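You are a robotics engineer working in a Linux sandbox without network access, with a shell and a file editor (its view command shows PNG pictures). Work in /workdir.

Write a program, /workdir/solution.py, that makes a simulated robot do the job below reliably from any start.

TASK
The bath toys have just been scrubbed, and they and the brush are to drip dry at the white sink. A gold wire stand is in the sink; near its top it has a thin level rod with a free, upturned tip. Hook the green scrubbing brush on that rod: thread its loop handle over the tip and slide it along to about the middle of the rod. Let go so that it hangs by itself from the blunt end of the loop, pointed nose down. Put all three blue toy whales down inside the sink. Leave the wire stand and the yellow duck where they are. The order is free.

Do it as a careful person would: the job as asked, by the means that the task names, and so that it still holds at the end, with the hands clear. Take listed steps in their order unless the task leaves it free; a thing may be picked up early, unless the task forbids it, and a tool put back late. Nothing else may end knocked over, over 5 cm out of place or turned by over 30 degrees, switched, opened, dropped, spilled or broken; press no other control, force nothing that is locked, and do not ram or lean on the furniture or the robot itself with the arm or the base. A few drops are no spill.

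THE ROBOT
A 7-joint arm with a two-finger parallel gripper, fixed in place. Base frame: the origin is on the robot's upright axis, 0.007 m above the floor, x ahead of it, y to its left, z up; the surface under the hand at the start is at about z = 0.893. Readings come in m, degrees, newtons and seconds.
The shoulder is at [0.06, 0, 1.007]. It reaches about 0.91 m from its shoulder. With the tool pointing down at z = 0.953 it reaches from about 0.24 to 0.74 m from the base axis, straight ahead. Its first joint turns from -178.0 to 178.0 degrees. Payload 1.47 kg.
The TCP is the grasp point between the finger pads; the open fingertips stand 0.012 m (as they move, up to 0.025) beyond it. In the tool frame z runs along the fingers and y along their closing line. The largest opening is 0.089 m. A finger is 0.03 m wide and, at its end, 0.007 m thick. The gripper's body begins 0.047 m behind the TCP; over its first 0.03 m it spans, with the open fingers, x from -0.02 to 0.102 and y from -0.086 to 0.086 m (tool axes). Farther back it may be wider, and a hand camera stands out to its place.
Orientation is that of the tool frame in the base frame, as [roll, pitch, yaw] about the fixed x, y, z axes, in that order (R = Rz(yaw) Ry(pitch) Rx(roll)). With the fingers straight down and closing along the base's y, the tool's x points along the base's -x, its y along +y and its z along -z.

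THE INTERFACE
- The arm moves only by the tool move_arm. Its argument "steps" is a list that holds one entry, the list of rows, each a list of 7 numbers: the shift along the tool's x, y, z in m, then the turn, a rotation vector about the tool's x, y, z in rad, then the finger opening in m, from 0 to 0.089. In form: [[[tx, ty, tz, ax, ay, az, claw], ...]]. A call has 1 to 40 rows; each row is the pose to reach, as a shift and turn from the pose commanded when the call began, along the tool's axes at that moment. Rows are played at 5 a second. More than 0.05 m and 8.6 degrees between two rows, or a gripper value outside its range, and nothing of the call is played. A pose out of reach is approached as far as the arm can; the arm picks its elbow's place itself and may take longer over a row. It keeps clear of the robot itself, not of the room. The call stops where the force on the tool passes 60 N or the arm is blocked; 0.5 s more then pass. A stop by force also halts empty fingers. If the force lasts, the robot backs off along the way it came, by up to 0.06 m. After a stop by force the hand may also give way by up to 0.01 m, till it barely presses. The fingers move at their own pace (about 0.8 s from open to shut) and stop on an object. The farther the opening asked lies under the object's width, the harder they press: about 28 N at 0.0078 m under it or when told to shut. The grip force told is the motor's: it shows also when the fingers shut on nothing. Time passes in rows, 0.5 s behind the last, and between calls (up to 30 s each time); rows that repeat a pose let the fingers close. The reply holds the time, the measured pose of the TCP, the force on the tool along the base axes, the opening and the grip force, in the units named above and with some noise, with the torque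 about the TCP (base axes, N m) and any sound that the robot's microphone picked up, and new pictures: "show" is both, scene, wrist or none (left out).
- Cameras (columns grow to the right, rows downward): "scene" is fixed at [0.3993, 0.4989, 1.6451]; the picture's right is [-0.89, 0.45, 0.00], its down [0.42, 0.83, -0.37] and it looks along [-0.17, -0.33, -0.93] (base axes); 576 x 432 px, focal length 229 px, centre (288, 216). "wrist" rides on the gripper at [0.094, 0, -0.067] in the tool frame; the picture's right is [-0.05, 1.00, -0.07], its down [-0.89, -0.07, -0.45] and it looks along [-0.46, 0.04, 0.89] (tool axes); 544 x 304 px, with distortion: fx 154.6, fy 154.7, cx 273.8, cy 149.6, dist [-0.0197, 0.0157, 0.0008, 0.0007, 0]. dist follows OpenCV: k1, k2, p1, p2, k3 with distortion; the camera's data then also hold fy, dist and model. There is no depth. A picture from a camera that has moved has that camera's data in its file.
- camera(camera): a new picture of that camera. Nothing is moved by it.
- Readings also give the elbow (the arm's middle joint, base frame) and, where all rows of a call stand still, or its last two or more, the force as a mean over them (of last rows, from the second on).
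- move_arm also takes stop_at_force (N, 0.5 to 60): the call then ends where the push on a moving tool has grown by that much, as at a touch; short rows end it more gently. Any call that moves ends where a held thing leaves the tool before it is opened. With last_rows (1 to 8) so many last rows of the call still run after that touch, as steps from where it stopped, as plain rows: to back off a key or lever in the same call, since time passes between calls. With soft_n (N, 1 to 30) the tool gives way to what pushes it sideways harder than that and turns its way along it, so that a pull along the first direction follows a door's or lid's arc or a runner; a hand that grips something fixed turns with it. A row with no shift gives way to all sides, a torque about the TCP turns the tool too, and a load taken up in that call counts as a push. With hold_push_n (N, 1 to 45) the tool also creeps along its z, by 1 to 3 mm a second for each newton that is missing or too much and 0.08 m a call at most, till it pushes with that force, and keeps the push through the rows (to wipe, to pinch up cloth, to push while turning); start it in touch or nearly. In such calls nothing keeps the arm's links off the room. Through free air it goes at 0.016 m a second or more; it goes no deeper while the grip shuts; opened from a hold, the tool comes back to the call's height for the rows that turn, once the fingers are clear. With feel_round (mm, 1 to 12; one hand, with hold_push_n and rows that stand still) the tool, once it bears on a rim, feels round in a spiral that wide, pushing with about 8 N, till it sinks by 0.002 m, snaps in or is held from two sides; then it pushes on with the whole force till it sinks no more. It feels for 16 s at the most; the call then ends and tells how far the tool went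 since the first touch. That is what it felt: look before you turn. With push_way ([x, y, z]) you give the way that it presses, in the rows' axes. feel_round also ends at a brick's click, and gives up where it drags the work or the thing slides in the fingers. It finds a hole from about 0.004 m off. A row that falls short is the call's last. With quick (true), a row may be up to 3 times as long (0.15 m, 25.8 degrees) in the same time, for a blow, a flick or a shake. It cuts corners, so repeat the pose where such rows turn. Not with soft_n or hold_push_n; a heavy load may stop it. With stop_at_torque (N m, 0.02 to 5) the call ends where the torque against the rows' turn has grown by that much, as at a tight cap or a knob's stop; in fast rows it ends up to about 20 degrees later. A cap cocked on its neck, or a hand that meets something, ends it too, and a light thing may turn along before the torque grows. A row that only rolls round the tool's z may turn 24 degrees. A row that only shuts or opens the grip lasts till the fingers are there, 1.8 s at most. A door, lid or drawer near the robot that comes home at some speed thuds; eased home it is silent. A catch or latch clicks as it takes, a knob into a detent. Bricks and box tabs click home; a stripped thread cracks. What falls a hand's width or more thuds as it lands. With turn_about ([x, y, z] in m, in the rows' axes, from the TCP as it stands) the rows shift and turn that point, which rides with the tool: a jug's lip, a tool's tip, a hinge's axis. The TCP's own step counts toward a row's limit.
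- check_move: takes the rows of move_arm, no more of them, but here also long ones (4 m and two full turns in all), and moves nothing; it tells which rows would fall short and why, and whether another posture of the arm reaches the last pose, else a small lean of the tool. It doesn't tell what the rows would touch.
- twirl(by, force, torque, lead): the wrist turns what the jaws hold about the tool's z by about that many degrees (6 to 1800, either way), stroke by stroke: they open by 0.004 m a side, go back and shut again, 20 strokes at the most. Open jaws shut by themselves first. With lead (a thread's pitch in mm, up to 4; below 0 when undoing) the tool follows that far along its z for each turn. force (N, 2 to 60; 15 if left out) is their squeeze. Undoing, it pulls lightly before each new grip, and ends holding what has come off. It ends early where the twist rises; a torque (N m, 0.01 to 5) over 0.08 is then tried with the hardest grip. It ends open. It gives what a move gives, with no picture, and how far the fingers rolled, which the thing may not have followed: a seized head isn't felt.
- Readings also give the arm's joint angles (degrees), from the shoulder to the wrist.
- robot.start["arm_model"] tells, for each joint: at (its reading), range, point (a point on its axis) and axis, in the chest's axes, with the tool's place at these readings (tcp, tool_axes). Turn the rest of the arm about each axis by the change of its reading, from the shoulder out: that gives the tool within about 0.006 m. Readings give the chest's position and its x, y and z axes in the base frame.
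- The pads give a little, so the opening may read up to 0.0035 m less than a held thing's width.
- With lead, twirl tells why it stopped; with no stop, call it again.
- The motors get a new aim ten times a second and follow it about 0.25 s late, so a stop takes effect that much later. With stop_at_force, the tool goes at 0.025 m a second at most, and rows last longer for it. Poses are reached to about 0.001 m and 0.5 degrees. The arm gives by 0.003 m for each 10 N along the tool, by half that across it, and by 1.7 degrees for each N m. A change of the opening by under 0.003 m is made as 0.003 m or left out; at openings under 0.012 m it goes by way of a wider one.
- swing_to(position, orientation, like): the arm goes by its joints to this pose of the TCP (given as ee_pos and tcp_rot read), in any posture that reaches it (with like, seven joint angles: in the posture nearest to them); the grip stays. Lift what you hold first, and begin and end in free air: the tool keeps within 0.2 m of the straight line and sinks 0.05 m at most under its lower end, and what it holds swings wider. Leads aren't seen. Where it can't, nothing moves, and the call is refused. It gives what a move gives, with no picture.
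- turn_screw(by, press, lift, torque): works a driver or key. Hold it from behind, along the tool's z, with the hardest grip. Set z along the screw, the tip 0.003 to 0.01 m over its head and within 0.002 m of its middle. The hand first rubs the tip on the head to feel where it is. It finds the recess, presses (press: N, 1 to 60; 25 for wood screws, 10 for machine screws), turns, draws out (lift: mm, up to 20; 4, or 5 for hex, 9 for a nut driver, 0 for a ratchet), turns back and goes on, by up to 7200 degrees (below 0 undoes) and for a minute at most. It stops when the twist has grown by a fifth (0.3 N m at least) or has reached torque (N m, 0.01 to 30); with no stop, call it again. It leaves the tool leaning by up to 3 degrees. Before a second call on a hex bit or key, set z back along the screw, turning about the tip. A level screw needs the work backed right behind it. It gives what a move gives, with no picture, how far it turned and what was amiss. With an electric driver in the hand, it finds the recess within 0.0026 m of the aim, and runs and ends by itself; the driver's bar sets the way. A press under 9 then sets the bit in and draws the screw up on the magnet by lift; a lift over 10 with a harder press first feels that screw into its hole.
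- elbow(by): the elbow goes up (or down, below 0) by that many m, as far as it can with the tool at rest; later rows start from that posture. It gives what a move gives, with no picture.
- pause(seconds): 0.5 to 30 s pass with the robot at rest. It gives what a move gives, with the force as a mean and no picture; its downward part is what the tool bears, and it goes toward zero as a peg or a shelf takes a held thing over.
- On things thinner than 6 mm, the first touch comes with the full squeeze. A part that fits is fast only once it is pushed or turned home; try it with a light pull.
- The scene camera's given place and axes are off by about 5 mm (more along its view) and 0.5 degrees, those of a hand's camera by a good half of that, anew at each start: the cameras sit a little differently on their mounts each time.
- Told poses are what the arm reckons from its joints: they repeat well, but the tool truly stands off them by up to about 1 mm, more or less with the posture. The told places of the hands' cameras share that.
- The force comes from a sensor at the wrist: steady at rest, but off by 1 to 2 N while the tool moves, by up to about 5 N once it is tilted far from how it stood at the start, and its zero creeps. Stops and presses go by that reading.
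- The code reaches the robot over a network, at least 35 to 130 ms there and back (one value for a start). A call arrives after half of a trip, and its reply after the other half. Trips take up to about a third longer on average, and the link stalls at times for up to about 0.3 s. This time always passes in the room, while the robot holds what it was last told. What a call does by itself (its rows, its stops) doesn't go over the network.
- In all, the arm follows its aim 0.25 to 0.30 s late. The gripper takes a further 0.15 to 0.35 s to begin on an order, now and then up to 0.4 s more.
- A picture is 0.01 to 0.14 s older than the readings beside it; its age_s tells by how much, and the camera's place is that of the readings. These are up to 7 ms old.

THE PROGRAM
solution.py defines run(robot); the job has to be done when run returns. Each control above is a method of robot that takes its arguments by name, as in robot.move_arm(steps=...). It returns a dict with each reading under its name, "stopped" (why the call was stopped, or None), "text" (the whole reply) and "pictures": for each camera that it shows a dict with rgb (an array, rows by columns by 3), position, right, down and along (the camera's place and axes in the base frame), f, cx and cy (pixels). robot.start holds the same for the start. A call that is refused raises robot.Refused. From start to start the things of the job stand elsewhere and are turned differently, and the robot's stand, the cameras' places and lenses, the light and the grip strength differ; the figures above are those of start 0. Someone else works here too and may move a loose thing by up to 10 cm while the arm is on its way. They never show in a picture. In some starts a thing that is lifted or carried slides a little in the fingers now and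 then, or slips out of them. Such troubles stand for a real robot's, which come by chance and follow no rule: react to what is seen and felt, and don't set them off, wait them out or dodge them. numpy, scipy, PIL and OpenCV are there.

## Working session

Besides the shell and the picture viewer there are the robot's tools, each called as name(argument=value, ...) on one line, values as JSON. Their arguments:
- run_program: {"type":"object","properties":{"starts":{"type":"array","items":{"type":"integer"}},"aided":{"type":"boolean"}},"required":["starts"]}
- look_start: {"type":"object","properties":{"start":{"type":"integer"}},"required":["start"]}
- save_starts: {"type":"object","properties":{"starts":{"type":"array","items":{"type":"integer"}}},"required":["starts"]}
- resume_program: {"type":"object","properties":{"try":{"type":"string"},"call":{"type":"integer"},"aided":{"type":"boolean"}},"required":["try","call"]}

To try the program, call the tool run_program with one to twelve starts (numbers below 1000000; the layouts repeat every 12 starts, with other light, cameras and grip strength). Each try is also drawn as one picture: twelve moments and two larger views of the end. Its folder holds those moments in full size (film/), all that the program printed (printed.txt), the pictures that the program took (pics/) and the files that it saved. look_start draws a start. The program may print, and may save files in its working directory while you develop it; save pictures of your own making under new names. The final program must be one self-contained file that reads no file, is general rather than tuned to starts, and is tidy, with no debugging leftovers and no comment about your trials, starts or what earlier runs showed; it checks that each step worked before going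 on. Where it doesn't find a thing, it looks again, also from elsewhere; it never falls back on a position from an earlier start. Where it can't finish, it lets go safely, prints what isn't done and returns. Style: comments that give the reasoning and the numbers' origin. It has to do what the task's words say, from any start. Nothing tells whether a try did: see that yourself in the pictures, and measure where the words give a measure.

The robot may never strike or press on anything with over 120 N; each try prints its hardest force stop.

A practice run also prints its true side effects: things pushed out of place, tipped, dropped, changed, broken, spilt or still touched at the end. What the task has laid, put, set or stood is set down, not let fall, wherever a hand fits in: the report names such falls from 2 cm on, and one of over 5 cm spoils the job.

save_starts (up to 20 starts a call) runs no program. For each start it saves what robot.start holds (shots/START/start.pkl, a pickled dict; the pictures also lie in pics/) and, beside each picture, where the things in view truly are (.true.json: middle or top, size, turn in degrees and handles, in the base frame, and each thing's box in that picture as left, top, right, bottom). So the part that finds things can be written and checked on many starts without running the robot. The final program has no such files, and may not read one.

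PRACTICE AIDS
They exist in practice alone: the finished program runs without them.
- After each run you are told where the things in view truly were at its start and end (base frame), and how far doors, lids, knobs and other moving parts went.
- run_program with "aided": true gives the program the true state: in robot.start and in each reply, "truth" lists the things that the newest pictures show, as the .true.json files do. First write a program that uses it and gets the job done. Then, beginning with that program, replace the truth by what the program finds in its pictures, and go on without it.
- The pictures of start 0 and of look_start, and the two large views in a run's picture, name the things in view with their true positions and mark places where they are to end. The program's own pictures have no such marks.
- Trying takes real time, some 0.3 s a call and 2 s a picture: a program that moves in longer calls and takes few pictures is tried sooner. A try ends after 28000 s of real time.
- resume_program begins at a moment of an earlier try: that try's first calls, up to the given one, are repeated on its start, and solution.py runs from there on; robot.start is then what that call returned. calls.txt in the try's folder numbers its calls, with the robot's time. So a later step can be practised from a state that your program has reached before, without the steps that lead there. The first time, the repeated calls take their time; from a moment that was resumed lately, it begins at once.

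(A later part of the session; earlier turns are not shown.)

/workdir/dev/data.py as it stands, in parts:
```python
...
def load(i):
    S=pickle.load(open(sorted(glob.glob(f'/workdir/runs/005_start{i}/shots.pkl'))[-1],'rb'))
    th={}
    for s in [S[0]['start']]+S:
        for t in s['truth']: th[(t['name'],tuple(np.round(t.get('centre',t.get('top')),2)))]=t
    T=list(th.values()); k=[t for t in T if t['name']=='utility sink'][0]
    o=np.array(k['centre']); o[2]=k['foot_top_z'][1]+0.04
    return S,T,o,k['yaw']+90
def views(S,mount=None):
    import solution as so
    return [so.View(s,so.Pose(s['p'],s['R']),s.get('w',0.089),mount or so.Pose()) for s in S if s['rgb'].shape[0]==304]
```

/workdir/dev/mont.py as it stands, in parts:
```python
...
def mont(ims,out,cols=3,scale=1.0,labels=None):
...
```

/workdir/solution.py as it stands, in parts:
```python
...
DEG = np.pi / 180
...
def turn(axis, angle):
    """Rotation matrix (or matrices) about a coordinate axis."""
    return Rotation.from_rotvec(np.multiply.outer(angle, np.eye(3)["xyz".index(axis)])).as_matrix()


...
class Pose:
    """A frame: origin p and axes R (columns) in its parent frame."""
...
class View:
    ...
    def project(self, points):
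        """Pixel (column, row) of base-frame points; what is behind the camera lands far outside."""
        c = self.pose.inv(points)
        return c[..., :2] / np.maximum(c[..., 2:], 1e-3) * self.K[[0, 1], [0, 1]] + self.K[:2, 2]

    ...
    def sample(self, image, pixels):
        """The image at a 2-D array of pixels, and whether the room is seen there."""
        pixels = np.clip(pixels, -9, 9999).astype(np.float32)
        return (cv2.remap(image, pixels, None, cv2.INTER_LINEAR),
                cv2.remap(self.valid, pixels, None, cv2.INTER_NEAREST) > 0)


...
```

```bash
cd /workdir; for f in dev/kin.py dev/base.py dev/data.py dev/t_room.py dev/t_hull.py dev/mont.py runs/005_start0/solution.py; do echo "#### $f"; cat $f; done
```

```text
#### dev/kin.py
class Kinematics:
    def __init__(self, start):
        model = start["arm_model"]
        origin = np.array(start["chest position"])
        chest = np.array(start["chest axes"]).T
        self.at = np.radians(model["at"])
        self.low, self.high = np.radians(model["range"]).T
        self.points = np.array(model["point"]) @ chest.T + origin
        self.axes = np.array(model["axis"]) @ chest.T
        self.axes /= np.linalg.norm(self.axes, axis=1)[:, None]
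        self.tcp = chest @ model["tcp"] + origin
        self.tool = Ro.from_matrix(chest @ np.array(model["tool_axes"]).T).as_matrix()
        self.cross = np.array([np.cross(np.eye(3), a) for a in self.axes])
    def forward(self, q):
        q = np.atleast_2d(q); n = len(q)
        turn = np.broadcast_to(np.eye(3), (n, 3, 3)); place = np.broadcast_to(self.points[0], (n, 3))
        points, axes = np.empty((n, 7, 3)), np.empty((n, 7, 3))
        for j in range(7):
            points[:, j], axes[:, j] = place, turn @ self.axes[j]
            a = (q[:, j] - self.at[j])[:, None, None]; k = self.cross[j]
            turn = turn @ (np.eye(3) + np.sin(a) * k + (1 - np.cos(a)) * (k @ k))
            place = place + turn @ ((self.points[j + 1] if j < 6 else self.tcp) - self.points[j])
        return place, turn @ self.tool, points, axes
    def solve(self, p, R, q, rounds=40):
        q = np.array(np.atleast_2d(q), float)
        for _ in range(rounds):
            tcp, tool, points, axes = self.forward(q)
            err = np.c_[p - tcp, 0.3 * Ro.from_matrix(R @ tool.transpose(0, 2, 1)).as_rotvec()]
            J = np.concatenate([np.cross(axes, tcp[:, None] - points), 0.3 * axes], axis=2)
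            dq = (J @ np.linalg.solve(J.transpose(0, 2, 1) @ J + 1e-4 * np.eye(6), err[..., None]))[..., 0]
            dq *= np.minimum(1, 0.3 / np.abs(dq).max(axis=1, keepdims=True).clip(1e-9))
            q = np.clip(q + dq, self.low, self.high)
        return q, np.linalg.norm(err, axis=1)
#### dev/base.py
import numpy as np, cv2, pickle
from scipy.spatial.transform import Rotation as Ro
np.set_printoptions(precision=4,suppress=True,linewidth=200)
def rot(r): return Ro.from_euler('xyz',r['tcp_rot'],degrees=True).as_matrix()
def Rz(d): return Ro.from_euler('z',d,degrees=True).as_matrix()
def Ry(d): return Ro.from_euler('y',d,degrees=True).as_matrix()
def Rx(d): return Ro.from_euler('x',d,degrees=True).as_matrix()
DOWN=np.diag([-1.,1,-1])
class A:
    def __init__(s,robot):
        s.r=robot; s.last=robot.start; s.w=0.089; s.shots=[]
    @property
    def p(s): return np.array(s.last['ee_pos'])
    @property
    def R(s): return rot(s.last)
    def go(s,p,R=None,w=None,step=0.04,ang=8,**kw):
        R=s.R if R is None else R
        if w is not None: s.w=w
        d=s.R.T@(np.array(p)-s.p); a=Ro.from_matrix(s.R.T@R).as_rotvec()
        n=int(max(1,np.ceil(np.linalg.norm(d)/step),np.ceil(np.degrees(np.linalg.norm(a))/ang)))
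        rows=[[*(d*k/n),*(a*k/n),s.w] for k in range(1,n+1)]
        s.last=s.r.move_arm(steps=[[[float(x) for x in r] for r in rows]],**kw)
        print('go',np.array(p),'err',s.p-p,round(np.degrees(Ro.from_matrix(s.R.T@R).magnitude()),2),s.last['stopped'],s.last['joint angles'],s.last['elbow'],s.last['force'],s.last['gripper_width'],s.last['t'])
        return s.last
    def shot(s,cam='wrist'):
        r=s.r.camera(camera=cam); pic=dict(r['pictures'][cam]); pic['p']=s.p; pic['R']=s.R; pic['truth']=r.get('truth'); pic['q']=s.last['joint angles']
        s.shots.append(pic); return pic
    def save(s): pickle.dump(s.shots,open('shots.pkl','wb'))
#### dev/data.py
import pickle,glob,numpy as np
from scipy.spatial.transform import Rotation as Ro
def load(i):
    S=pickle.load(open(sorted(glob.glob(f'/workdir/runs/005_start{i}/shots.pkl'))[-1],'rb'))
    th={}
    for s in [S[0]['start']]+S:
        for t in s['truth']: th[(t['name'],tuple(np.round(t.get('centre',t.get('top')),2)))]=t
    T=list(th.values()); k=[t for t in T if t['name']=='utility sink'][0]
    o=np.array(k['centre']); o[2]=k['foot_top_z'][1]+0.04
    return S,T,o,k['yaw']+90
def views(S,mount=None):
    import solution as so
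    return [so.View(s,so.Pose(s['p'],s['R']),s.get('w',0.089),mount or so.Pose()) for s in S if s['rgb'].shape[0]==304]
#### dev/t_room.py
import sys,time;sys.path[:0]=['dev','.']
from data import *;from mont import mont
from solution import *
np.set_printoptions(precision=1,suppress=True)
ims=[];out={}
for i in range(12):
    S,T,o,y=load(i);V=views(S);tr=Pose(o,turn('z',y*DEG))
    e=lambda r:((tr.inv@r).p*1000,round(float(Rotation.from_matrix((tr.inv@r).R).as_rotvec()[2]/DEG),1))
    r=find_room(V[:3],0.9);m=calibrate_mount(V);V=views(S,m);r1=find_room(V,0.9);r3,s3=refine_room(V,r1);out[i]=(m,r3)
    print(i,*e(r),'|',*e(r1),'|',*e(r3),'%.2f'%s3,'mount',m.p*1000,Rotation.from_matrix(m.R).as_rotvec()/DEG)
pickle.dump(out,open('/tmp/rooms.pkl','wb'))
#### dev/t_hull.py
import sys,time;sys.path[:0]=['dev','.']
from data import *;from mont import mont
from solution import *
M=pickle.load(open('/tmp/rooms.pkl','rb'))
CELL=0.004
xs=np.arange(COUNTER_FRONT+0.008,WALL-0.015,CELL);ys=np.arange(COUNTER_END+0.008,1.5,CELL)
def odd(rgb,seen):
    c=np.log(rgb.astype(np.float32)+20)
    bg=np.median(c[seen],axis=0);w=seen&(np.abs((c-bg)-(c-bg).mean(2,keepdims=True)).max(2)<0.08)
    for sig in (0,20,12,9,9):
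        if sig:
            wf=w.astype(np.float32);k=(2*sig+1,)*2;B=lambda a:cv2.blur(cv2.blur(a,k),k)
            bg=(B(c*wf[...,None])+0.01*bg)/(B(wf)[...,None]+0.01)
        r=c-bg;C=np.cov(r[w].T)+np.eye(3)*0.006**2
        d=np.sqrt(((r@np.linalg.inv(C).astype(np.float32))*r).sum(2))
        w=seen&(cv2.blur(np.minimum(d,8),(3,3))<3)
    return d
def hull(V,room):
    g=np.stack(np.meshgrid(xs,ys,[0],indexing='ij'),-1)[:,:,0]
    O=[]
    for v in V:
        rgb,seen=v.sample(cv2.GaussianBlur(v.rgb,(0,0),0.7),v.project(room(g)));c=room.inv(v.pose.p)
        seen&=np.linalg.norm(g-c,axis=2)<c[2]*2.5
        if seen.sum()<2000: continue
        d=odd(rgb,seen);f=np.clip((d-3)/2,0,1).astype(np.float32);f=cv2.morphologyEx(f,cv2.MORPH_CLOSE,np.ones((3,3)))
        O.append((c,f*seen,seen.astype(np.float32),rgb))
    zs=np.arange(0.005,0.28,0.005);E=[]
    for z in zs:
        F=N=0
        for c,f,s,_ in O:
            k=c[2]/(c[2]-z);A=np.array([[k,0,(1-k)*(c[1]-ys[0])/CELL],[0,k,(1-k)*(c[0]-xs[0])/CELL]])
            W=lambda a:cv2.warpAffine(a,A,a.shape[::-1],flags=cv2.INTER_LINEAR|cv2.WARP_INVERSE_MAP)
            F=F+W(f);N=N+W(s)
        E.append((F-0.75*N+0.02)/(N+1))
    S=np.cumsum(E,0);return np.where(S.max(0)>0.1,zs[S.argmax(0)],0),O
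if __name__=='__main__':
  ims=[]
  for i in map(int,sys.argv[1:]):
    S,T,o,y=load(i);m,room=M[i];V=views(S,m);t=time.time();H,O=hull(V,room);print(i,len(O),time.time()-t)
    for t in T:
        if 'foot_top_z' in t and t['foot_top_z'][1]-o[2]>0.06:
            c=room.inv(t['centre']);a,b=int((c[0]-xs[0])/CELL),int((c[1]-ys[0])/CELL)
            if b>0 and a<len(xs):print('  ',t['name'],c.round(2),round(t['foot_top_z'][1]-o[2],3),H[max(a-3,0):a+4,max(b-3,0):b+4].max().round(3))
    d=cv2.applyColorMap(np.clip(H/0.28*255,0,255).astype(np.uint8),cv2.COLORMAP_TURBO)
    k=-5;ims+=[x[::-1,230::-1] for x in (O[k][3][:,:,::-1],cv2.cvtColor((O[k][1]*200+O[k][2]*55).astype(np.uint8),cv2.COLOR_GRAY2BGR),d)]
  mont(ims,'v/m.png',6,1.2)
#### dev/mont.py
import cv2,numpy as np,sys
def mont(ims,out,cols=3,scale=1.0,labels=None):
    h=max(i.shape[0] for i in ims); w=max(i.shape[1] for i in ims)
    ts=[]
    for k,i in enumerate(ims):
        t=np.zeros((h,w,3),np.uint8); t[:i.shape[0],:i.shape[1]]=i
        if scale!=1: t=cv2.resize(t,None,fx=scale,fy=scale,interpolation=cv2.INTER_CUBIC if scale>1 else cv2.INTER_AREA)
        cv2.putText(t,str(labels[k] if labels else k),(4,16),0,0.55,(0,0,255),2); ts.append(t)
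    while len(ts)%cols: ts.append(np.zeros_like(ts[0]))
    cv2.imwrite(out,np.vstack([np.hstack(ts[i:i+cols]) for i in range(0,len(ts),cols)]))
if __name__=='__main__':
    fs=sys.argv[4:]
    mont([cv2.imread(f) for f in fs],sys.argv[1],int(sys.argv[2]),float(sys.argv[3]),[f.split('/')[-1][:-4] for f in fs])
#### runs/005_start0/solution.py
import numpy as np, cv2, pickle
from scipy.spatial.transform import Rotation as Ro
np.set_printoptions(precision=4,suppress=True,linewidth=200)
def rot(r): return Ro.from_euler('xyz',r['tcp_rot'],degrees=True).as_matrix()
def Rz(d): return Ro.from_euler('z',d,degrees=True).as_matrix()
def Ry(d): return Ro.from_euler('y',d,degrees=True).as_matrix()
def Rx(d): return Ro.from_euler('x',d,degrees=True).as_matrix()
DOWN=np.diag([-1.,1,-1])
class A:
    def __init__(s,robot):
        s.r=robot; s.last=robot.start; s.w=0.089; s.shots=[]
    @property
    def p(s): return np.array(s.last['ee_pos'])
    @property
    def R(s): return rot(s.last)
    def go(s,p,R=None,w=None,step=0.04,ang=8,**kw):
        R=s.R if R is None else R
        if w is not None: s.w=w
        d=s.R.T@(np.array(p)-s.p); a=Ro.from_matrix(s.R.T@R).as_rotvec()
        n=int(max(1,np.ceil(np.linalg.norm(d)/step),np.ceil(np.degrees(np.linalg.norm(a))/ang)))
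        rows=[[*(d*k/n),*(a*k/n),s.w] for k in range(1,n+1)]
        s.last=s.r.move_arm(steps=[[[float(x) for x in r] for r in rows]],**kw)
        print('go',np.array(p),'err',s.p-p,round(np.degrees(Ro.from_matrix(s.R.T@R).magnitude()),2),s.last['stopped'],s.last['joint angles'],s.last['elbow'],s.last['force'],s.last['gripper_width'],s.last['t'])
        return s.last
    def shot(s,cam='wrist'):
        r=s.r.camera(camera=cam); pic=dict(r['pictures'][cam]); pic['p']=s.p; pic['R']=s.R; pic['truth']=r.get('truth'); pic['q']=s.last['joint angles']
        s.shots.append(pic); return pic
    def save(s): pickle.dump(s.shots,open('shots.pkl','wb'))
class Kinematics:
    def __init__(self, start):
        model = start["arm_model"]
        origin = np.array(start["chest position"])
        chest = np.array(start["chest axes"]).T
        self.at = np.radians(model["at"])
        self.low, self.high = np.radians(model["range"]).T
        self.points = np.array(model["point"]) @ chest.T + origin
        self.axes = np.array(model["axis"]) @ chest.T
        self.axes /= np.linalg.norm(self.axes, axis=1)[:, None]
        self.tcp = chest @ model["tcp"] + origin
        self.tool = Ro.from_matrix(chest @ np.array(model["tool_axes"]).T).as_matrix()
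        self.cross = np.array([np.cross(np.eye(3), a) for a in self.axes])
    def forward(self, q):
        q = np.atleast_2d(q); n = len(q)
        turn = np.broadcast_to(np.eye(3), (n, 3, 3)); place = np.broadcast_to(self.points[0], (n, 3))
        points, axes = np.empty((n, 7, 3)), np.empty((n, 7, 3))
        for j in range(7):
            points[:, j], axes[:, j] = place, turn @ self.axes[j]
            a = (q[:, j] - self.at[j])[:, None, None]; k = self.cross[j]
            turn = turn @ (np.eye(3) + np.sin(a) * k + (1 - np.cos(a)) * (k @ k))
            place = place + turn @ ((self.points[j + 1] if j < 6 else self.tcp) - self.points[j])
        return place, turn @ self.tool, points, axes
    def solve(self, p, R, q, rounds=40):
        q = np.array(np.atleast_2d(q), float)
        for _ in range(rounds):
            tcp, tool, points, axes = self.forward(q)
            err = np.c_[p - tcp, 0.3 * Ro.from_matrix(R @ tool.transpose(0, 2, 1)).as_rotvec()]
            J = np.concatenate([np.cross(axes, tcp[:, None] - points), 0.3 * axes], axis=2)
            dq = (J @ np.linalg.solve(J.transpose(0, 2, 1) @ J + 1e-4 * np.eye(6), err[..., None]))[..., 0]
            dq *= np.minimum(1, 0.3 / np.abs(dq).max(axis=1, keepdims=True).clip(1e-9))
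            q = np.clip(q + dq, self.low, self.high)
        return q, np.linalg.norm(err, axis=1)
def run(robot):
    a=A(robot); k=Kinematics(robot.start)
    w=robot.start['pictures']['wrist']; cp=a.R.T@(w['position']-a.p); ca=a.R.T@w['along']; lean=np.degrees(np.arctan2(-ca[0],ca[2]))
    n=int(np.ceil((1.31-a.p[2])/0.04)); a.last=robot.move_arm(steps=[[[0,0,-(1.31-a.p[2])*(i+1)/n,0,0,0,0.089] for i in range(n)]])
    def swing(q):
        p,R,_,_=k.forward(q)
        try: a.last=robot.swing_to(position=p[0].tolist(),orientation=Ro.from_matrix(R[0]).as_euler('xyz',degrees=True).tolist(),like=np.degrees(q).tolist())
        except robot.Refused as e: print('refused',e)
    def post(r,z,tilt,az,q7=0):
        q,e=k.solve(np.array([0.06+r,0,z]),Ry(-tilt)@Rz(180)@DOWN,np.radians([0,-20,0,90,0,60,0])); q=q[0]; q[0]+=np.radians(az); q[6]=np.radians(q7)
        if e[0]>1e-3: print('ik',e)
        return q
    back=168*np.sign(a.last['joint angles'][6])
    for az in (60,20,-20): swing(post(0.34,1.31,0,az,back)); a.shot()
    T={t['name']:t for s in [robot.start]+a.shots for t in s['truth']}
    o=np.array(T['utility sink']['centre']); o[2]=T['utility sink']['foot_top_z'][1]+0.04; R=Rz(T['utility sink']['yaw']+90)
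    for Y in (-0.15,0.05,0.25,0.43,0.61,0.79):
        c=o+R@[-0.33,Y,0]-[0.06,0,0]; r=np.clip(np.hypot(*c[:2])+0.09,0.34,0.6)
        swing(post(r,o[2]+0.39,np.interp(r,[0.42,0.6],[0,20]),np.degrees(np.arctan2(c[1],c[0])),back)); a.shot()
    for Y in (0.8,0.63,0.47,0.31,0.15,0,-0.15):
        c=o+R@[-0.12,Y,0]-[0.06,0,0]; r=np.clip(np.hypot(*c[:2])-0.04,0.44,0.68)
        swing(post(r,o[2]+0.37,np.interp(r,[0.5,0.68],[28,40]),np.degrees(np.arctan2(c[1],c[0])))); a.shot()
    a.shots[0]['start']={k:v for k,v in robot.start.items()}
    a.save()
```

```bash
cd /workdir; cat runs/007_start6/solution.py | sed -n '/^def run/,$p'; ls runs/007_start6 runs/005_start3; ls /tmp/rooms.pkl; python3 - <<'P'
import sys;sys.path[:0]=['dev','.']
from data import *;from mont import mont
S,T,o,y=load(7)
mont([s['rgb'][:,:,::-1] for s in S],'v/m.png',4,0.8)
for t in T: print(t)
print(S[0]['start']['arm_model'])
P
```

```text
def run(robot):
    a=A(robot); k=Kinematics(robot.start)
    a.go([a.p[0],a.p[1],1.3])
    def swing(p,R,q7=0):
        az=np.degrees(np.arctan2(p[1],p[0]-.06))
        q,e=k.solve(np.array(p),R,np.radians([az,-10,0,100,0,80,q7])); q=q[0]
        a.last=robot.swing_to(position=list(p),orientation=Ro.from_matrix(R).as_euler('xyz',degrees=True).tolist(),like=np.degrees(q).tolist())
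        print('swing',e,np.degrees(q).round(),a.last['joint angles'],a.last['stopped'],a.last['force'],a.last['gripper_width'])
    def tr(n):
        s=a.shot(); print('   ',[(t['centre'],t['yaw'],t['tilt']) for t in s['truth'] if t['name']==n],a.last['finger_force'])
        return [t for t in s['truth'] if t['name']==n]
    T={t['name']:t for t in robot.start['truth']}
    rod=np.array(T['roll stand arm']['top'])-[0,0,0.003]; Rs=Rz(T['roll stand arm']['yaw']+90)
    f=np.radians(40); z=np.array([np.sin(f),0,-np.cos(f)]); x=np.array([np.cos(f),0,np.sin(f)]); G=np.c_[x,np.cross(z,x),z]
    g=np.array([0.003,0,0.076])-z*0.013
    t=T['scrubbing brush']
    for i in range(3):
        b=np.array(t['centre'])-[0,0,0.042]; Rb=Rz(t['yaw'])
        if i==0: swing(b+[0,0,0.35],Rb@G)
        a.go(b+Rb@g+[0,0,0.08],Rb@G,0.06); a.go(b+Rb@g+[0,0,0.04],Rb@G); t=tr('scrubbing brush')[0]
    a.go(b+Rb@g,Rb@G,step=0.02); a.go(a.p,w=0); tr('scrubbing brush')
    a.go(a.p+[0,0,0.2],step=0.03); print(robot.pause(seconds=0.5)['force']); tr('scrubbing brush')
    H=Rs@np.array([[0,-1,0],[0,0,1],[-1,0,0.]])
    at=lambda s,bx: rod+Rs@[s,0,0]+H@(g-[bx,0,0.052])
    swing(at(-0.125,-0.022)+Rs@[0,0.05,0.05],H@G)
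    a.go(at(-0.125,-0.022),H@G); tr('scrubbing brush')
    a.go(at(-0.06,-0.022),H@G,stop_at_force=3); tr('scrubbing brush')
    a.go(at(0,-0.022),H@G,stop_at_force=3); print(robot.pause(seconds=0.5)['force'])
    for bx in (-0.048,-0.05,-0.052,-0.054,-0.055):
        a.go(at(0,bx),H@G,step=0.005,stop_at_force=3); print(robot.pause(seconds=0.5)['force'])
    tr('scrubbing brush'); a.shot('scene')
    a.go(a.p,w=0.06); tr('scrubbing brush')
    a.go(a.p-a.R[:,2]*0.08,step=0.015); tr('scrubbing brush'); a.shot('scene')
    a.go(a.p+[0,0,0.12])
    w=[t for t in robot.start['truth'] if t['name']=='toy whale'][0]
    for i in range(2):
        c=np.array(w['centre']); c[2]=w['foot_top_z'][0]; c+=Rz(w['yaw'])@[0,-0.008,0.028]; R=Rz(w['yaw']-90)@DOWN
        if i==0: swing(c+[0,0,0.2],R)
        a.go(c+[0,0,0.05],R,0.075); w=min(tr('toy whale'),key=lambda t:np.linalg.norm(t['centre']-c))
    a.go(c,R,step=0.02); a.go(c,R,w=0); tr('toy whale')
    a.go(c+[0,0,0.18],R); tr('toy whale')
    swing([0.45,0.1,1.28],Ry(-20)@Rz(180)@DOWN);swing([0.4,-0.35,1.25],Rz(-40)@Ry(-20)@Rz(180)@DOWN)
    R=Rz(180)@DOWN
    swing([0.58,-0.43,1.0],R); a.go([0.58,-0.43,0.64],R); tr('toy whale'); a.shot('scene')
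    a.go([0.58,-0.43,0.56],R,step=0.005,stop_at_force=3); print(a.last['text']); tr('toy whale')
    a.go(a.p,w=0.075);a.go(a.p+[0,0,0.1]); tr('toy whale'); a.go(a.p+[0,0,0.3])
    a.save()
runs/005_start3:
calls.txt
film
film.png
pics
printed.txt
shots.pkl
solution.py

runs/007_start6:
calls.txt
film
film.png
pics
printed.txt
shots.pkl
solution.py
/tmp/rooms.pkl
{'name': 'scrubbing brush', 'centre': [0.299, 0.433, 0.944], 'size': [0.163, 0.063, 0.084], 'yaw': -27.0, 'tilt': 0, 'foot_top_z': [0.902, 0.986], 'handles': [[0.291, 0.437, 0.977]]}
{'name': 'roll stand arm', 'top': [0.505, 0.235, 1.087], 'size': [0.008, 0.11], 'yaw': -44.0}
{'name': 'toy whale', 'centre': [0.203, 0.645, 0.928], 'size': [0.046, 0.074, 0.051], 'yaw': 106.0, 'tilt': 0, 'foot_top_z': [0.902, 0.953]}
{'name': 'utility sink', 'centre': [0.703, 0.21, 0.432], 'size': [0.56, 0.613, 0.86], 'yaw': -51.0, 'tilt': 0, 'foot_top_z': [0.002, 0.862]}
{'name': 'toy whale', 'centre': [0.169, 0.843, 0.928], 'size': [0.051, 0.081, 0.051], 'yaw': -20.0, 'tilt': 0, 'foot_top_z': [0.902, 0.953]}
{'name': 'toy whale', 'centre': [0.108, 0.726, 0.928], 'size': [0.048, 0.077, 0.051], 'yaw': 164.0, 'tilt': 0, 'foot_top_z': [0.902, 0.953]}
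{'name': 'conditioner bottle flip lid', 'centre': [0.077, 0.592, 1.099], 'handles': [[0.058, 0.593, 1.099]], 'moves': 'turns', 'axis': [0.1, 0.99, 0.0], 'pivot': [0.095, 0.59, 1.096], 'now': -0.0, 'shut_open': [0.0, 150.0]}
{'name': 'tap spout', 'centre': [0.83, 0.312, 1.132], 'handles': [[0.743, 0.242, 1.096]], 'moves': 'turns', 'axis': [0.0, 0.0, 1.0], 'pivot': [0.89, 0.362, 0.953], 'now': 0.0, 'shut_open': [0.0, 60.0]}
{'name': 'conditioner bottle', 'centre': [0.077, 0.592, 0.999], 'size': [0.06, 0.041, 0.193], 'yaw': -96.0, 'tilt': 0, 'foot_top_z': [0.902, 1.095]}
{'name': 'rubber duck', 'centre': [0.002, 0.689, 0.922], 'size': [0.045, 0.035, 0.04], 'yaw': 129.0, 'tilt': 0, 'foot_top_z': [0.902, 0.942]}
{'name': 'sink sponge', 'centre': [0.032, 0.889, 0.919], 'corners': [[-0.019, 0.905, 0.906], [0.038, 0.835, 0.906], [0.084, 0.873, 0.906], [0.027, 0.943, 0.931]], 'top_z': 0.934}
{'name': 'lid', 'centre': [0.361, 0.972, 1.115], 'size': [0.034, 0.034, 0.017], 'yaw': -42.0, 'tilt': 0, 'foot_top_z': [1.107, 1.124]}
{'name': 'laundry capsule', 'centre': [0.358, 0.699, 0.916], 'size': [0.042, 0.038, 0.02], 'yaw': 128.0, 'tilt': 12, 'foot_top_z': [0.901, 0.931]}
{'name': 'laundry capsule', 'centre': [0.386, 0.665, 0.916], 'size': [0.042, 0.038, 0.02], 'yaw': 124.0, 'tilt': 12, 'foot_top_z': [0.901, 0.931]}
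{'name': 'laundry capsule', 'centre': [0.413, 0.631, 0.916], 'size': [0.042, 0.038, 0.02], 'yaw': 124.0, 'tilt': 12, 'foot_top_z': [0.901, 0.931]}
{'name': 'laundry capsule', 'centre': [0.441, 0.598, 0.916], 'size': [0.042, 0.038, 0.02], 'yaw': 122.0, 'tilt': 12, 'foot_top_z': [0.901, 0.931]}
{'name': 'laundry capsule', 'centre': [0.395, 0.729, 0.916], 'size': [0.042, 0.038, 0.02], 'yaw': 125.0, 'tilt': 12, 'foot_top_z': [0.901, 0.931]}
{'name': 'laundry capsule', 'centre': [0.423, 0.695, 0.916], 'size': [0.042, 0.038, 0.02], 'yaw': 122.0, 'tilt': 12, 'foot_top_z': [0.901, 0.931]}
{'name': 'capsule tub', 'centre': [0.437, 0.676, 0.927], 'size': [0.19, 0.158, 0.05], 'yaw': -51.0, 'tilt': 0, 'foot_top_z': [0.902, 0.952]}
{'name': 'laundry capsule', 'centre': [0.477, 0.627, 0.916], 'size': [0.042, 0.038, 0.02], 'yaw': 134.0, 'tilt': 12, 'foot_top_z': [0.901, 0.931]}
{'name': 'laundry capsule', 'centre': [0.45, 0.661, 0.916], 'size': [0.042, 0.038, 0.02], 'yaw': 130.0, 'tilt': 12, 'foot_top_z': [0.901, 0.931]}
{'at': [67.06, -28.99, -20.87, 87.81, -11.39, 119.06, -137.11], 'range': [[-175.0, 175.0], [-116.0, 118.0], [-175.0, 175.0], [-3.0, 181.0], [-175.0, 175.0], [-95.0, 178.0], [-175.0, 175.0]], 'point': [[0.06, 0.0, 0.0], [0.06, 0.0, 0.0], [0.0047, -0.1308, 0.2563], [0.0386, -0.0986, 0.2801], [0.2409, 0.0693, 0.5129], [0.2409, 0.0693, 0.5129], [0.2964, 0.1212, 0.4159]], 'axis': [[0.0, 0.0, 1.0], [-0.9209, 0.3897, 0.0], [-0.1889, -0.4464, 0.8747], [-0.7391, 0.6511, 0.1726], [0.6389, 0.5964, 0.486], [-0.6824, 0.731, 0.0], [0.0002, 0.0002, -1.0]], 'slides': [False, False, False, False, False, False, False], 'tcp': [0.2965, 0.1212, 0.2661], 'tool_axes': [[-1.0, -0.0024, -0.0002], [-0.0024, 1.0, 0.0002], [0.0002, 0.0002, -1.0]]}
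```

View /workdir/v/m.png

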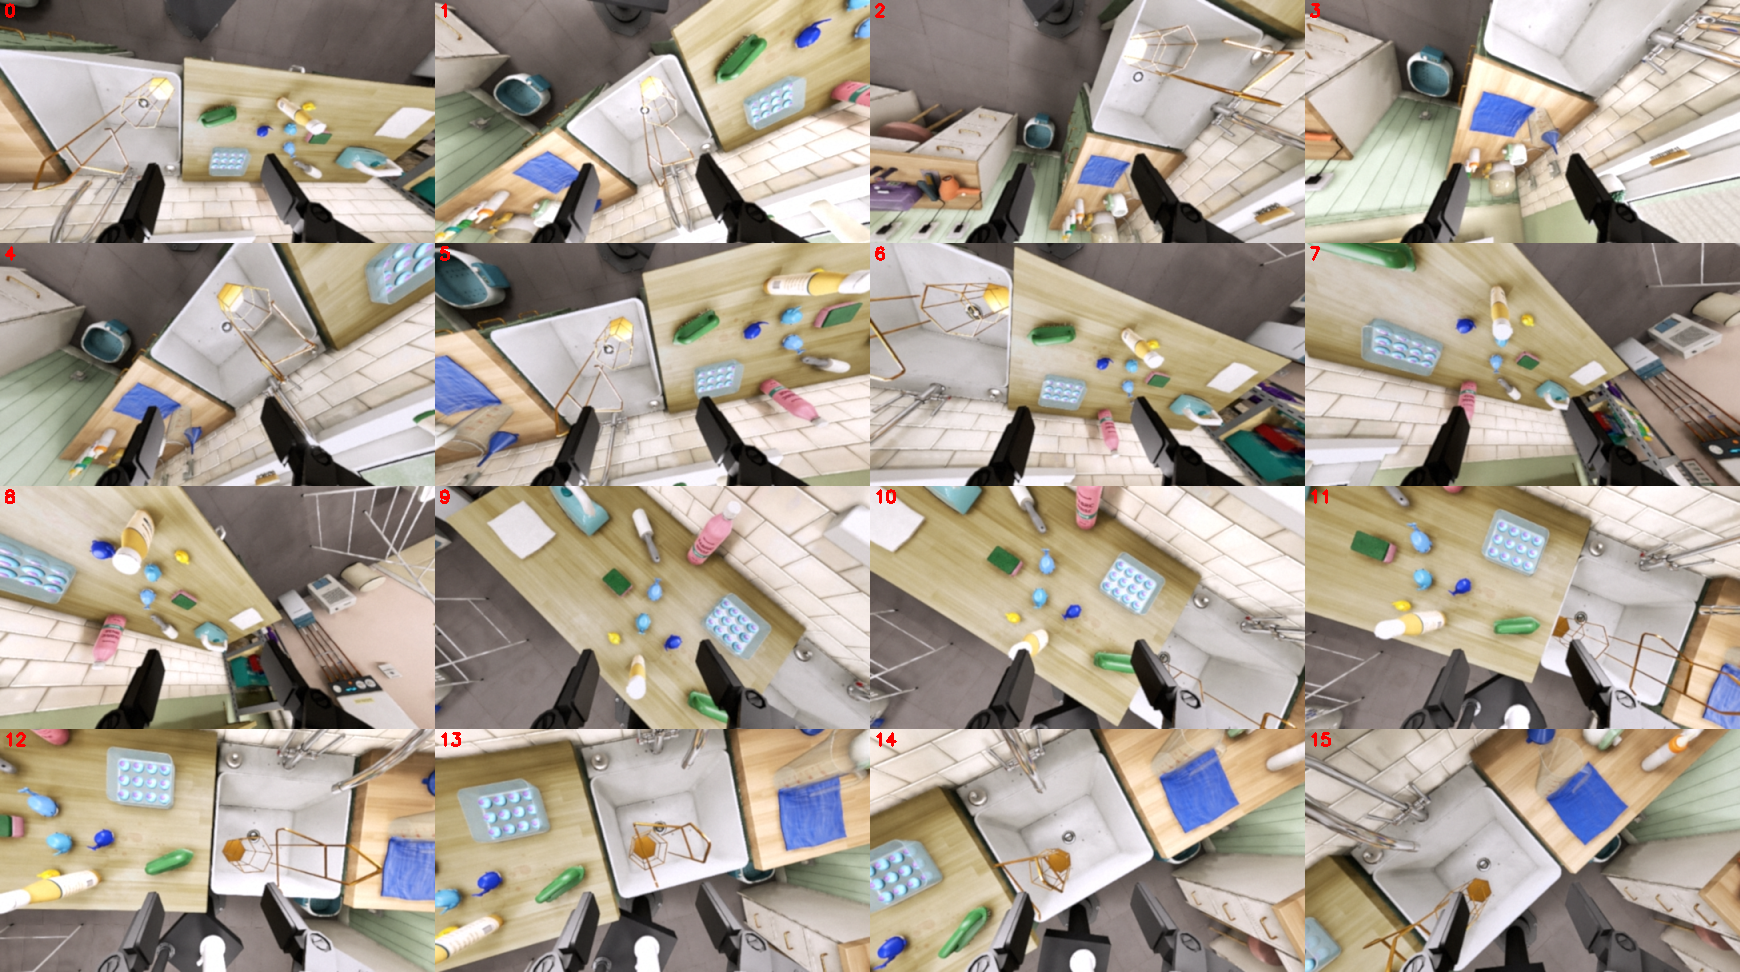

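```bash
cd /workdir; python3 - <<'P'
import sys;sys.path[:0]=['dev','.']
from data import *;from mont import mont
S=pickle.load(open('runs/007_start6/shots.pkl','rb'))
W=[(i,s) for i,s in enumerate(S) if s['rgb'].shape[0]==304]
mont([s['rgb'][:,:,::-1] for i,s in W],'v/m.png',4,0.85,[i for i,s in W])
P
```

```text
(no output)
```

View /workdir/v/m.png

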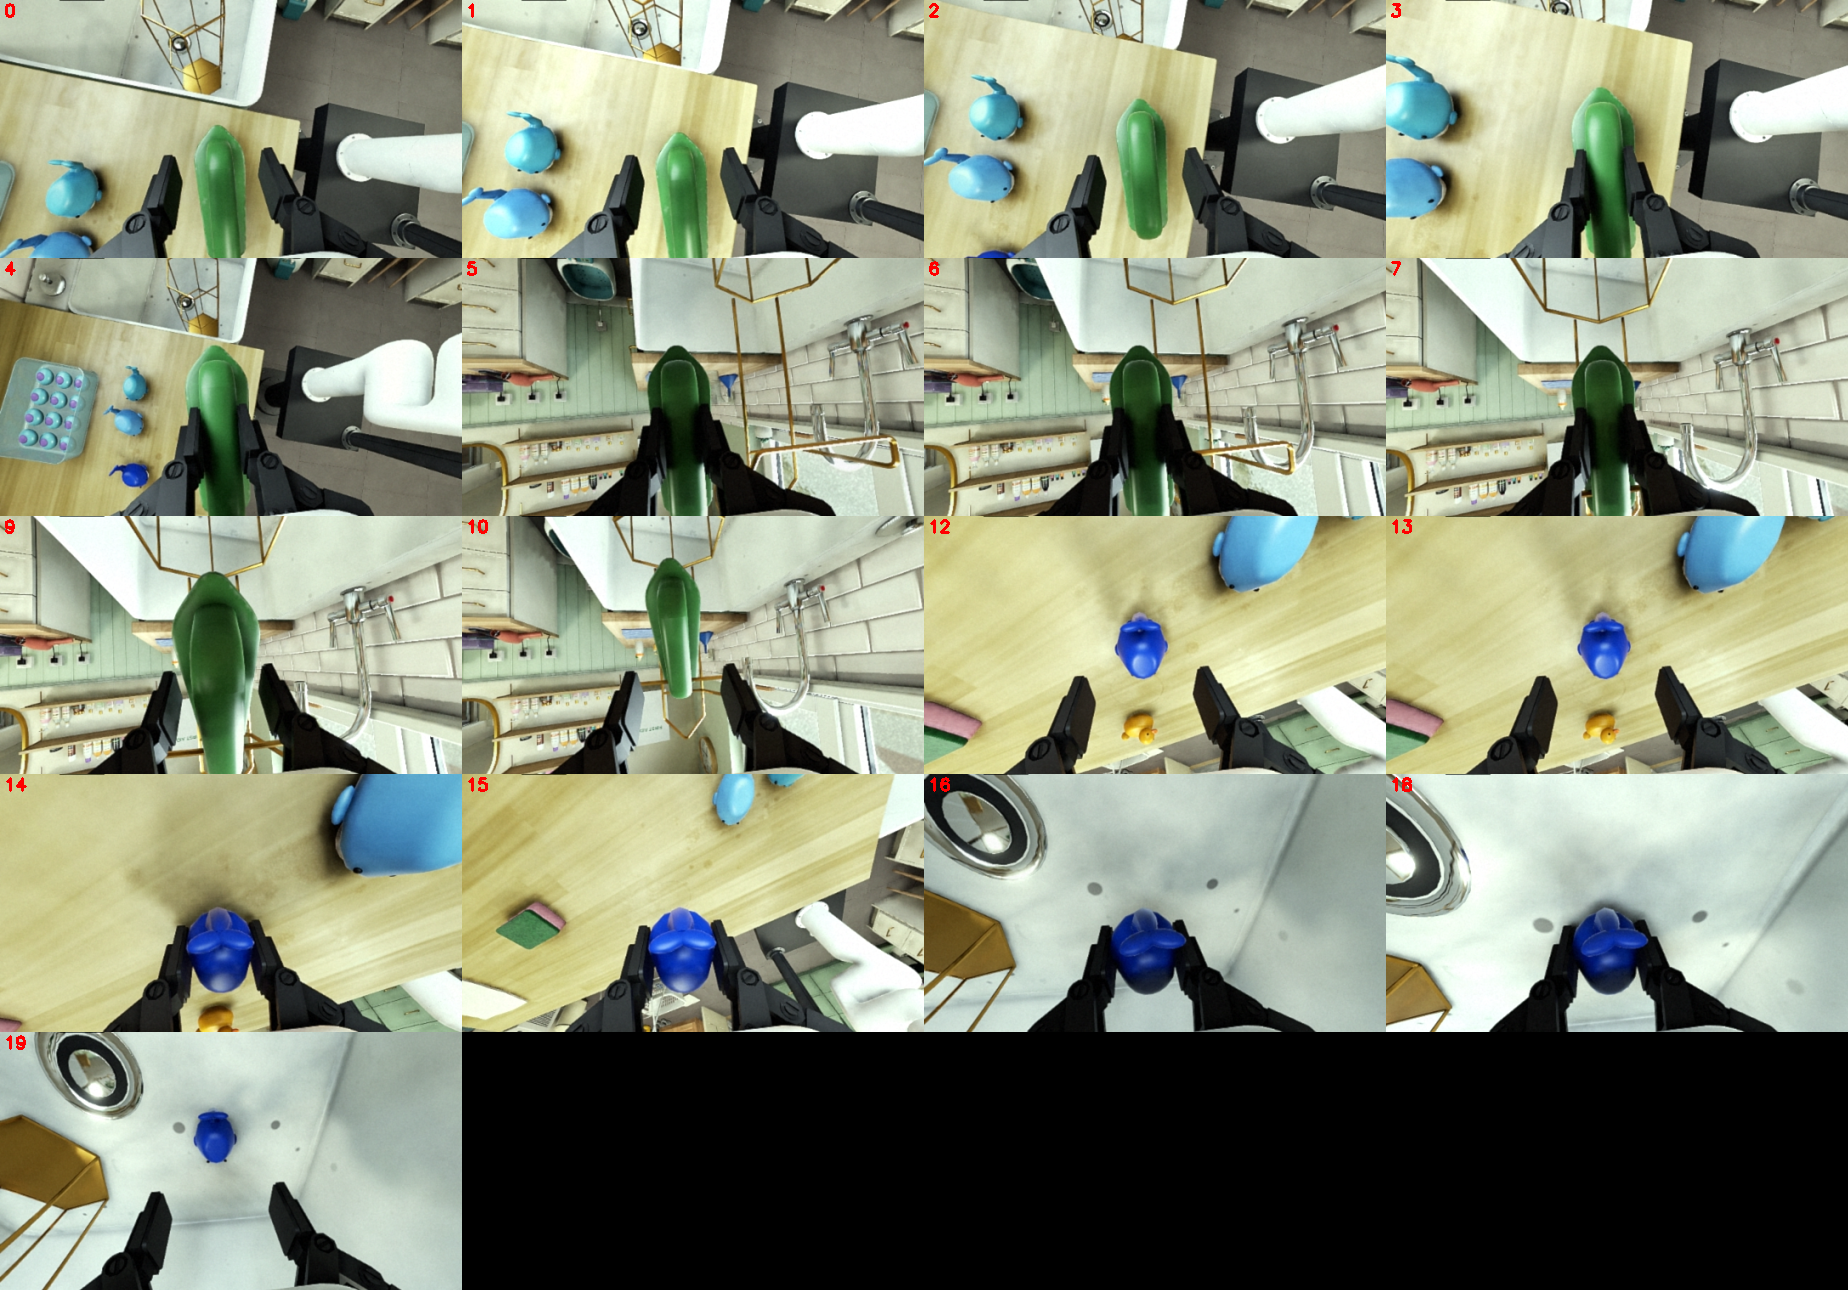

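```bash
cd /workdir; cat > dev/t_carve.py <<'P'
import sys,time;sys.path[:0]=['dev','.']
from data import *;from mont import mont
from solution import *
M=pickle.load(open('/tmp/rooms.pkl','rb'))
np.set_printoptions(precision=2,suppress=True,linewidth=200)
t=np.arange(-0.05,0.0501,0.001);z=np.arange(-0.005,0.06,0.001)
G=np.stack(np.meshgrid(t,t,z,indexing='ij'),-1)
acc={}
for i in range(12):
    S,T,o,y=load(i);m,room=M[i];V=views(S,m)
    for w in T:
        if w['name'] not in('toy whale',):continue
        P=Pose([*w['centre'][:2],w['foot_top_z'][0]],turn('z',(w['yaw']+90)*DEG))
        F=N=0;cols=[]
        for v in V:
            d=np.linalg.norm(v.pose.p-P.p)
            if d>0.75: continue
            c=np.log(v.rgb.astype(np.float32)+10);b=np.clip((c[...,2]-c[...,0]-0.0)/0.3,0,1)
            f,s=v.sample(b,v.project(P(G.reshape(len(t),-1,3))));F=F+f*s;N=N+s
            f,s=v.sample(v.rgb,v.project(P([[[-0.008,0,0.025]]])))
            if s.all():cols.append(f[0,0])
        col=np.median(cols,0);l=np.log(col+10)
        print(i,w['size'],w['tilt'],col,l[2]-l[0],l[2]-l[1])
        k=tuple(w['size']);a=acc.setdefault(k,[0,0]);a[0]=a[0]+F;a[1]=a[1]+N
ims=[]
for k,(F,N) in sorted(acc.items()):
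    O=(F/np.maximum(N,1)).reshape(G.shape[:3])
    if N.max()<20:continue
    print(k,N.max())
    for a in (O.max(2).T,O.max(1).T[::-1],O.max(0).T[::-1]):
        im=cv2.applyColorMap((a*255).astype(np.uint8),cv2.COLORMAP_TURBO);im[::10,::10]=255;ims.append(im)
if ims:mont(ims,'v/m.png',3,3)
P
python3 dev/t_carve.py
```

```text
0 [0.044, 0.072, 0.049] 0 [ 58.  88. 214.] 1.1921383466789326 0.8266785731844672
0 [0.049, 0.078, 0.049] 0 [176. 216. 248.] 0.32721291120841567 0.13242458564933113
0 [0.047, 0.075, 0.049] 0 [128.  202.5 227. ] 0.5408064559779264 0.10911815277065973
1 [0.046, 0.075, 0.051] 0 [ 69. 104. 237.] 1.139940484160956 0.7731898882334818
1 [0.051, 0.082, 0.051] 0 [169. 225. 250.] 0.37329582517477267 0.10109611687136866
1 [0.049, 0.078, 0.051] 0 [127. 212. 234.] 0.5771872994650771 0.09449084342092284
2 [0.046, 0.074, 0.05] 0 [ 68.5 110.5 217. ] 1.0618513926930397 0.6333002645506935
2 [0.05, 0.081, 0.05] 0 [155. 210. 231.] 0.3788514595900745 0.09116938713829281
2 [0.048, 0.077, 0.05] 0 [138. 207. 221.] 0.44520543675767854 0.06252035698133351
3 [0.044, 0.072, 0.049] 0 [ 73. 105. 238.] 1.0945881383683842 0.7684966178017323
3 [0.049, 0.078, 0.049] 0 [194. 219. 254.] 0.2578291093020999 0.14222709959207602
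3 [0.047, 0.075, 0.049] 0 [142. 194. 228.] 0.44839015282519856 0.15415067982725894
4 [0.044, 0.072, 0.049] 0 [ 71.  116.  246.5] 1.1526795099383849 0.710846757659346
4 [0.049, 0.078, 0.049] 0 [151. 217. 254.] 0.49454473816185285 0.15099908566491305
4 [0.047, 0.075, 0.049] 0 [146. 244. 254.] 0.5260930958967789 0.038614836127779384
5 [0.041, 0.066, 0.045] 0 [ 49.  85. 210.] 1.3160901024466423 0.8397506547518212
5 [0.045, 0.072, 0.045] 0 [166. 220. 253.] 0.40167003713961336 0.13407472325456915
5 [0.043, 0.069, 0.045] 0 [162. 232. 249.] 0.4093335848860846 0.06789033554285062
6 [0.046, 0.074, 0.051] 0 [ 43.  93. 222.] 1.476445458114188 0.812008383436674
6 [0.051, 0.081, 0.051] 0 [142. 224. 241.] 0.501572418285507 0.07013182377408178
6 [0.048, 0.077, 0.051] 0 [130.  227.5 234.5] 0.5575728863056231 0.029047685440231064
7 [0.046, 0.074, 0.051] 0 [ 52.  79. 226.] 1.3366974199805188 0.9751954352934709
7 [0.051, 0.081, 0.051] 0 [152. 201. 253.] 0.4845576969453811 0.22029589870169808
7 [0.048, 0.077, 0.051] 0 [145. 216. 250.] 0.5172565140962808 0.14014663174324138
8 [0.044, 0.071, 0.049] 0 [ 41.  66. 158.] 1.192138346678933 0.7932306391169277
8 [0.049, 0.078, 0.049] 0 [143.5 190.  221.5] 0.41087930649903726 0.14626250697825238
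8 [0.046, 0.074, 0.049] 0 [112.  178.5 202. ] 0.5525652299387556 0.11748826778394683
9 [0.046, 0.075, 0.051] 0 [ 43.  76. 209.] 1.418779816264379 0.9347244335629936
9 [0.051, 0.081, 0.051] 0 [153.5 212.  248. ] 0.4561465945843093 0.15028220304933804
9 [0.049, 0.078, 0.051] 0 [148. 225. 253.] 0.5095589991507978 0.11256851803360579
10 [0.04, 0.065, 0.044] 0 [ 58.5  95.5 228.5] 1.2475355650602165 0.8156583574122749
10 [0.044, 0.071, 0.044] 0 [147.5 207.  243.5] 0.4759383647655504 0.15546646949077836
10 [0.042, 0.068, 0.044] 0 [117.5 200.5 234.5] 0.6510989443164457 0.1497296557924912
11 [0.046, 0.074, 0.051] 0 [ 76.   96.  242.5] 1.0770639524619074 0.8679721546033479
11 [0.051, 0.081, 0.051] 0 [182. 232. 254.] 0.3184537311185345 0.08701137698962924
11 [0.048, 0.077, 0.051] 0 [188. 254. 254.] 0.2876820724517808 0.0
(0.044, 0.072, 0.049) 26
(0.046, 0.074, 0.051) 35
(0.046, 0.075, 0.051) 21
(0.047, 0.075, 0.049) 31
(0.048, 0.077, 0.051) 32
(0.049, 0.078, 0.049) 38
(0.051, 0.081, 0.051) 43
```

```bash
cd /workdir; python3 - <<'P'
s=open('dev/t_carve.py').read()
s=s.replace("P(G.reshape(len(t),-1,3))","P(G.reshape(len(t),-1,3)*np.array(w['size'])[[1,0,2]]/[0.075,0.047,0.049])").replace("k=tuple(w['size'])","k=int(l[2]-l[1]>0.5)").replace("        print(i,w","        #print(i,w").replace("-0.0)/0.3","-(0.2 if w['size'][1]/w['size'][2]<1.49 else -0.15))/0.3").replace("'v/m.png',3,3","'v/m.png',3,5")
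open('dev/t_carve.py','w').write(s)
P
python3 dev/t_carve.py
```

```text
0 235
1 119
```

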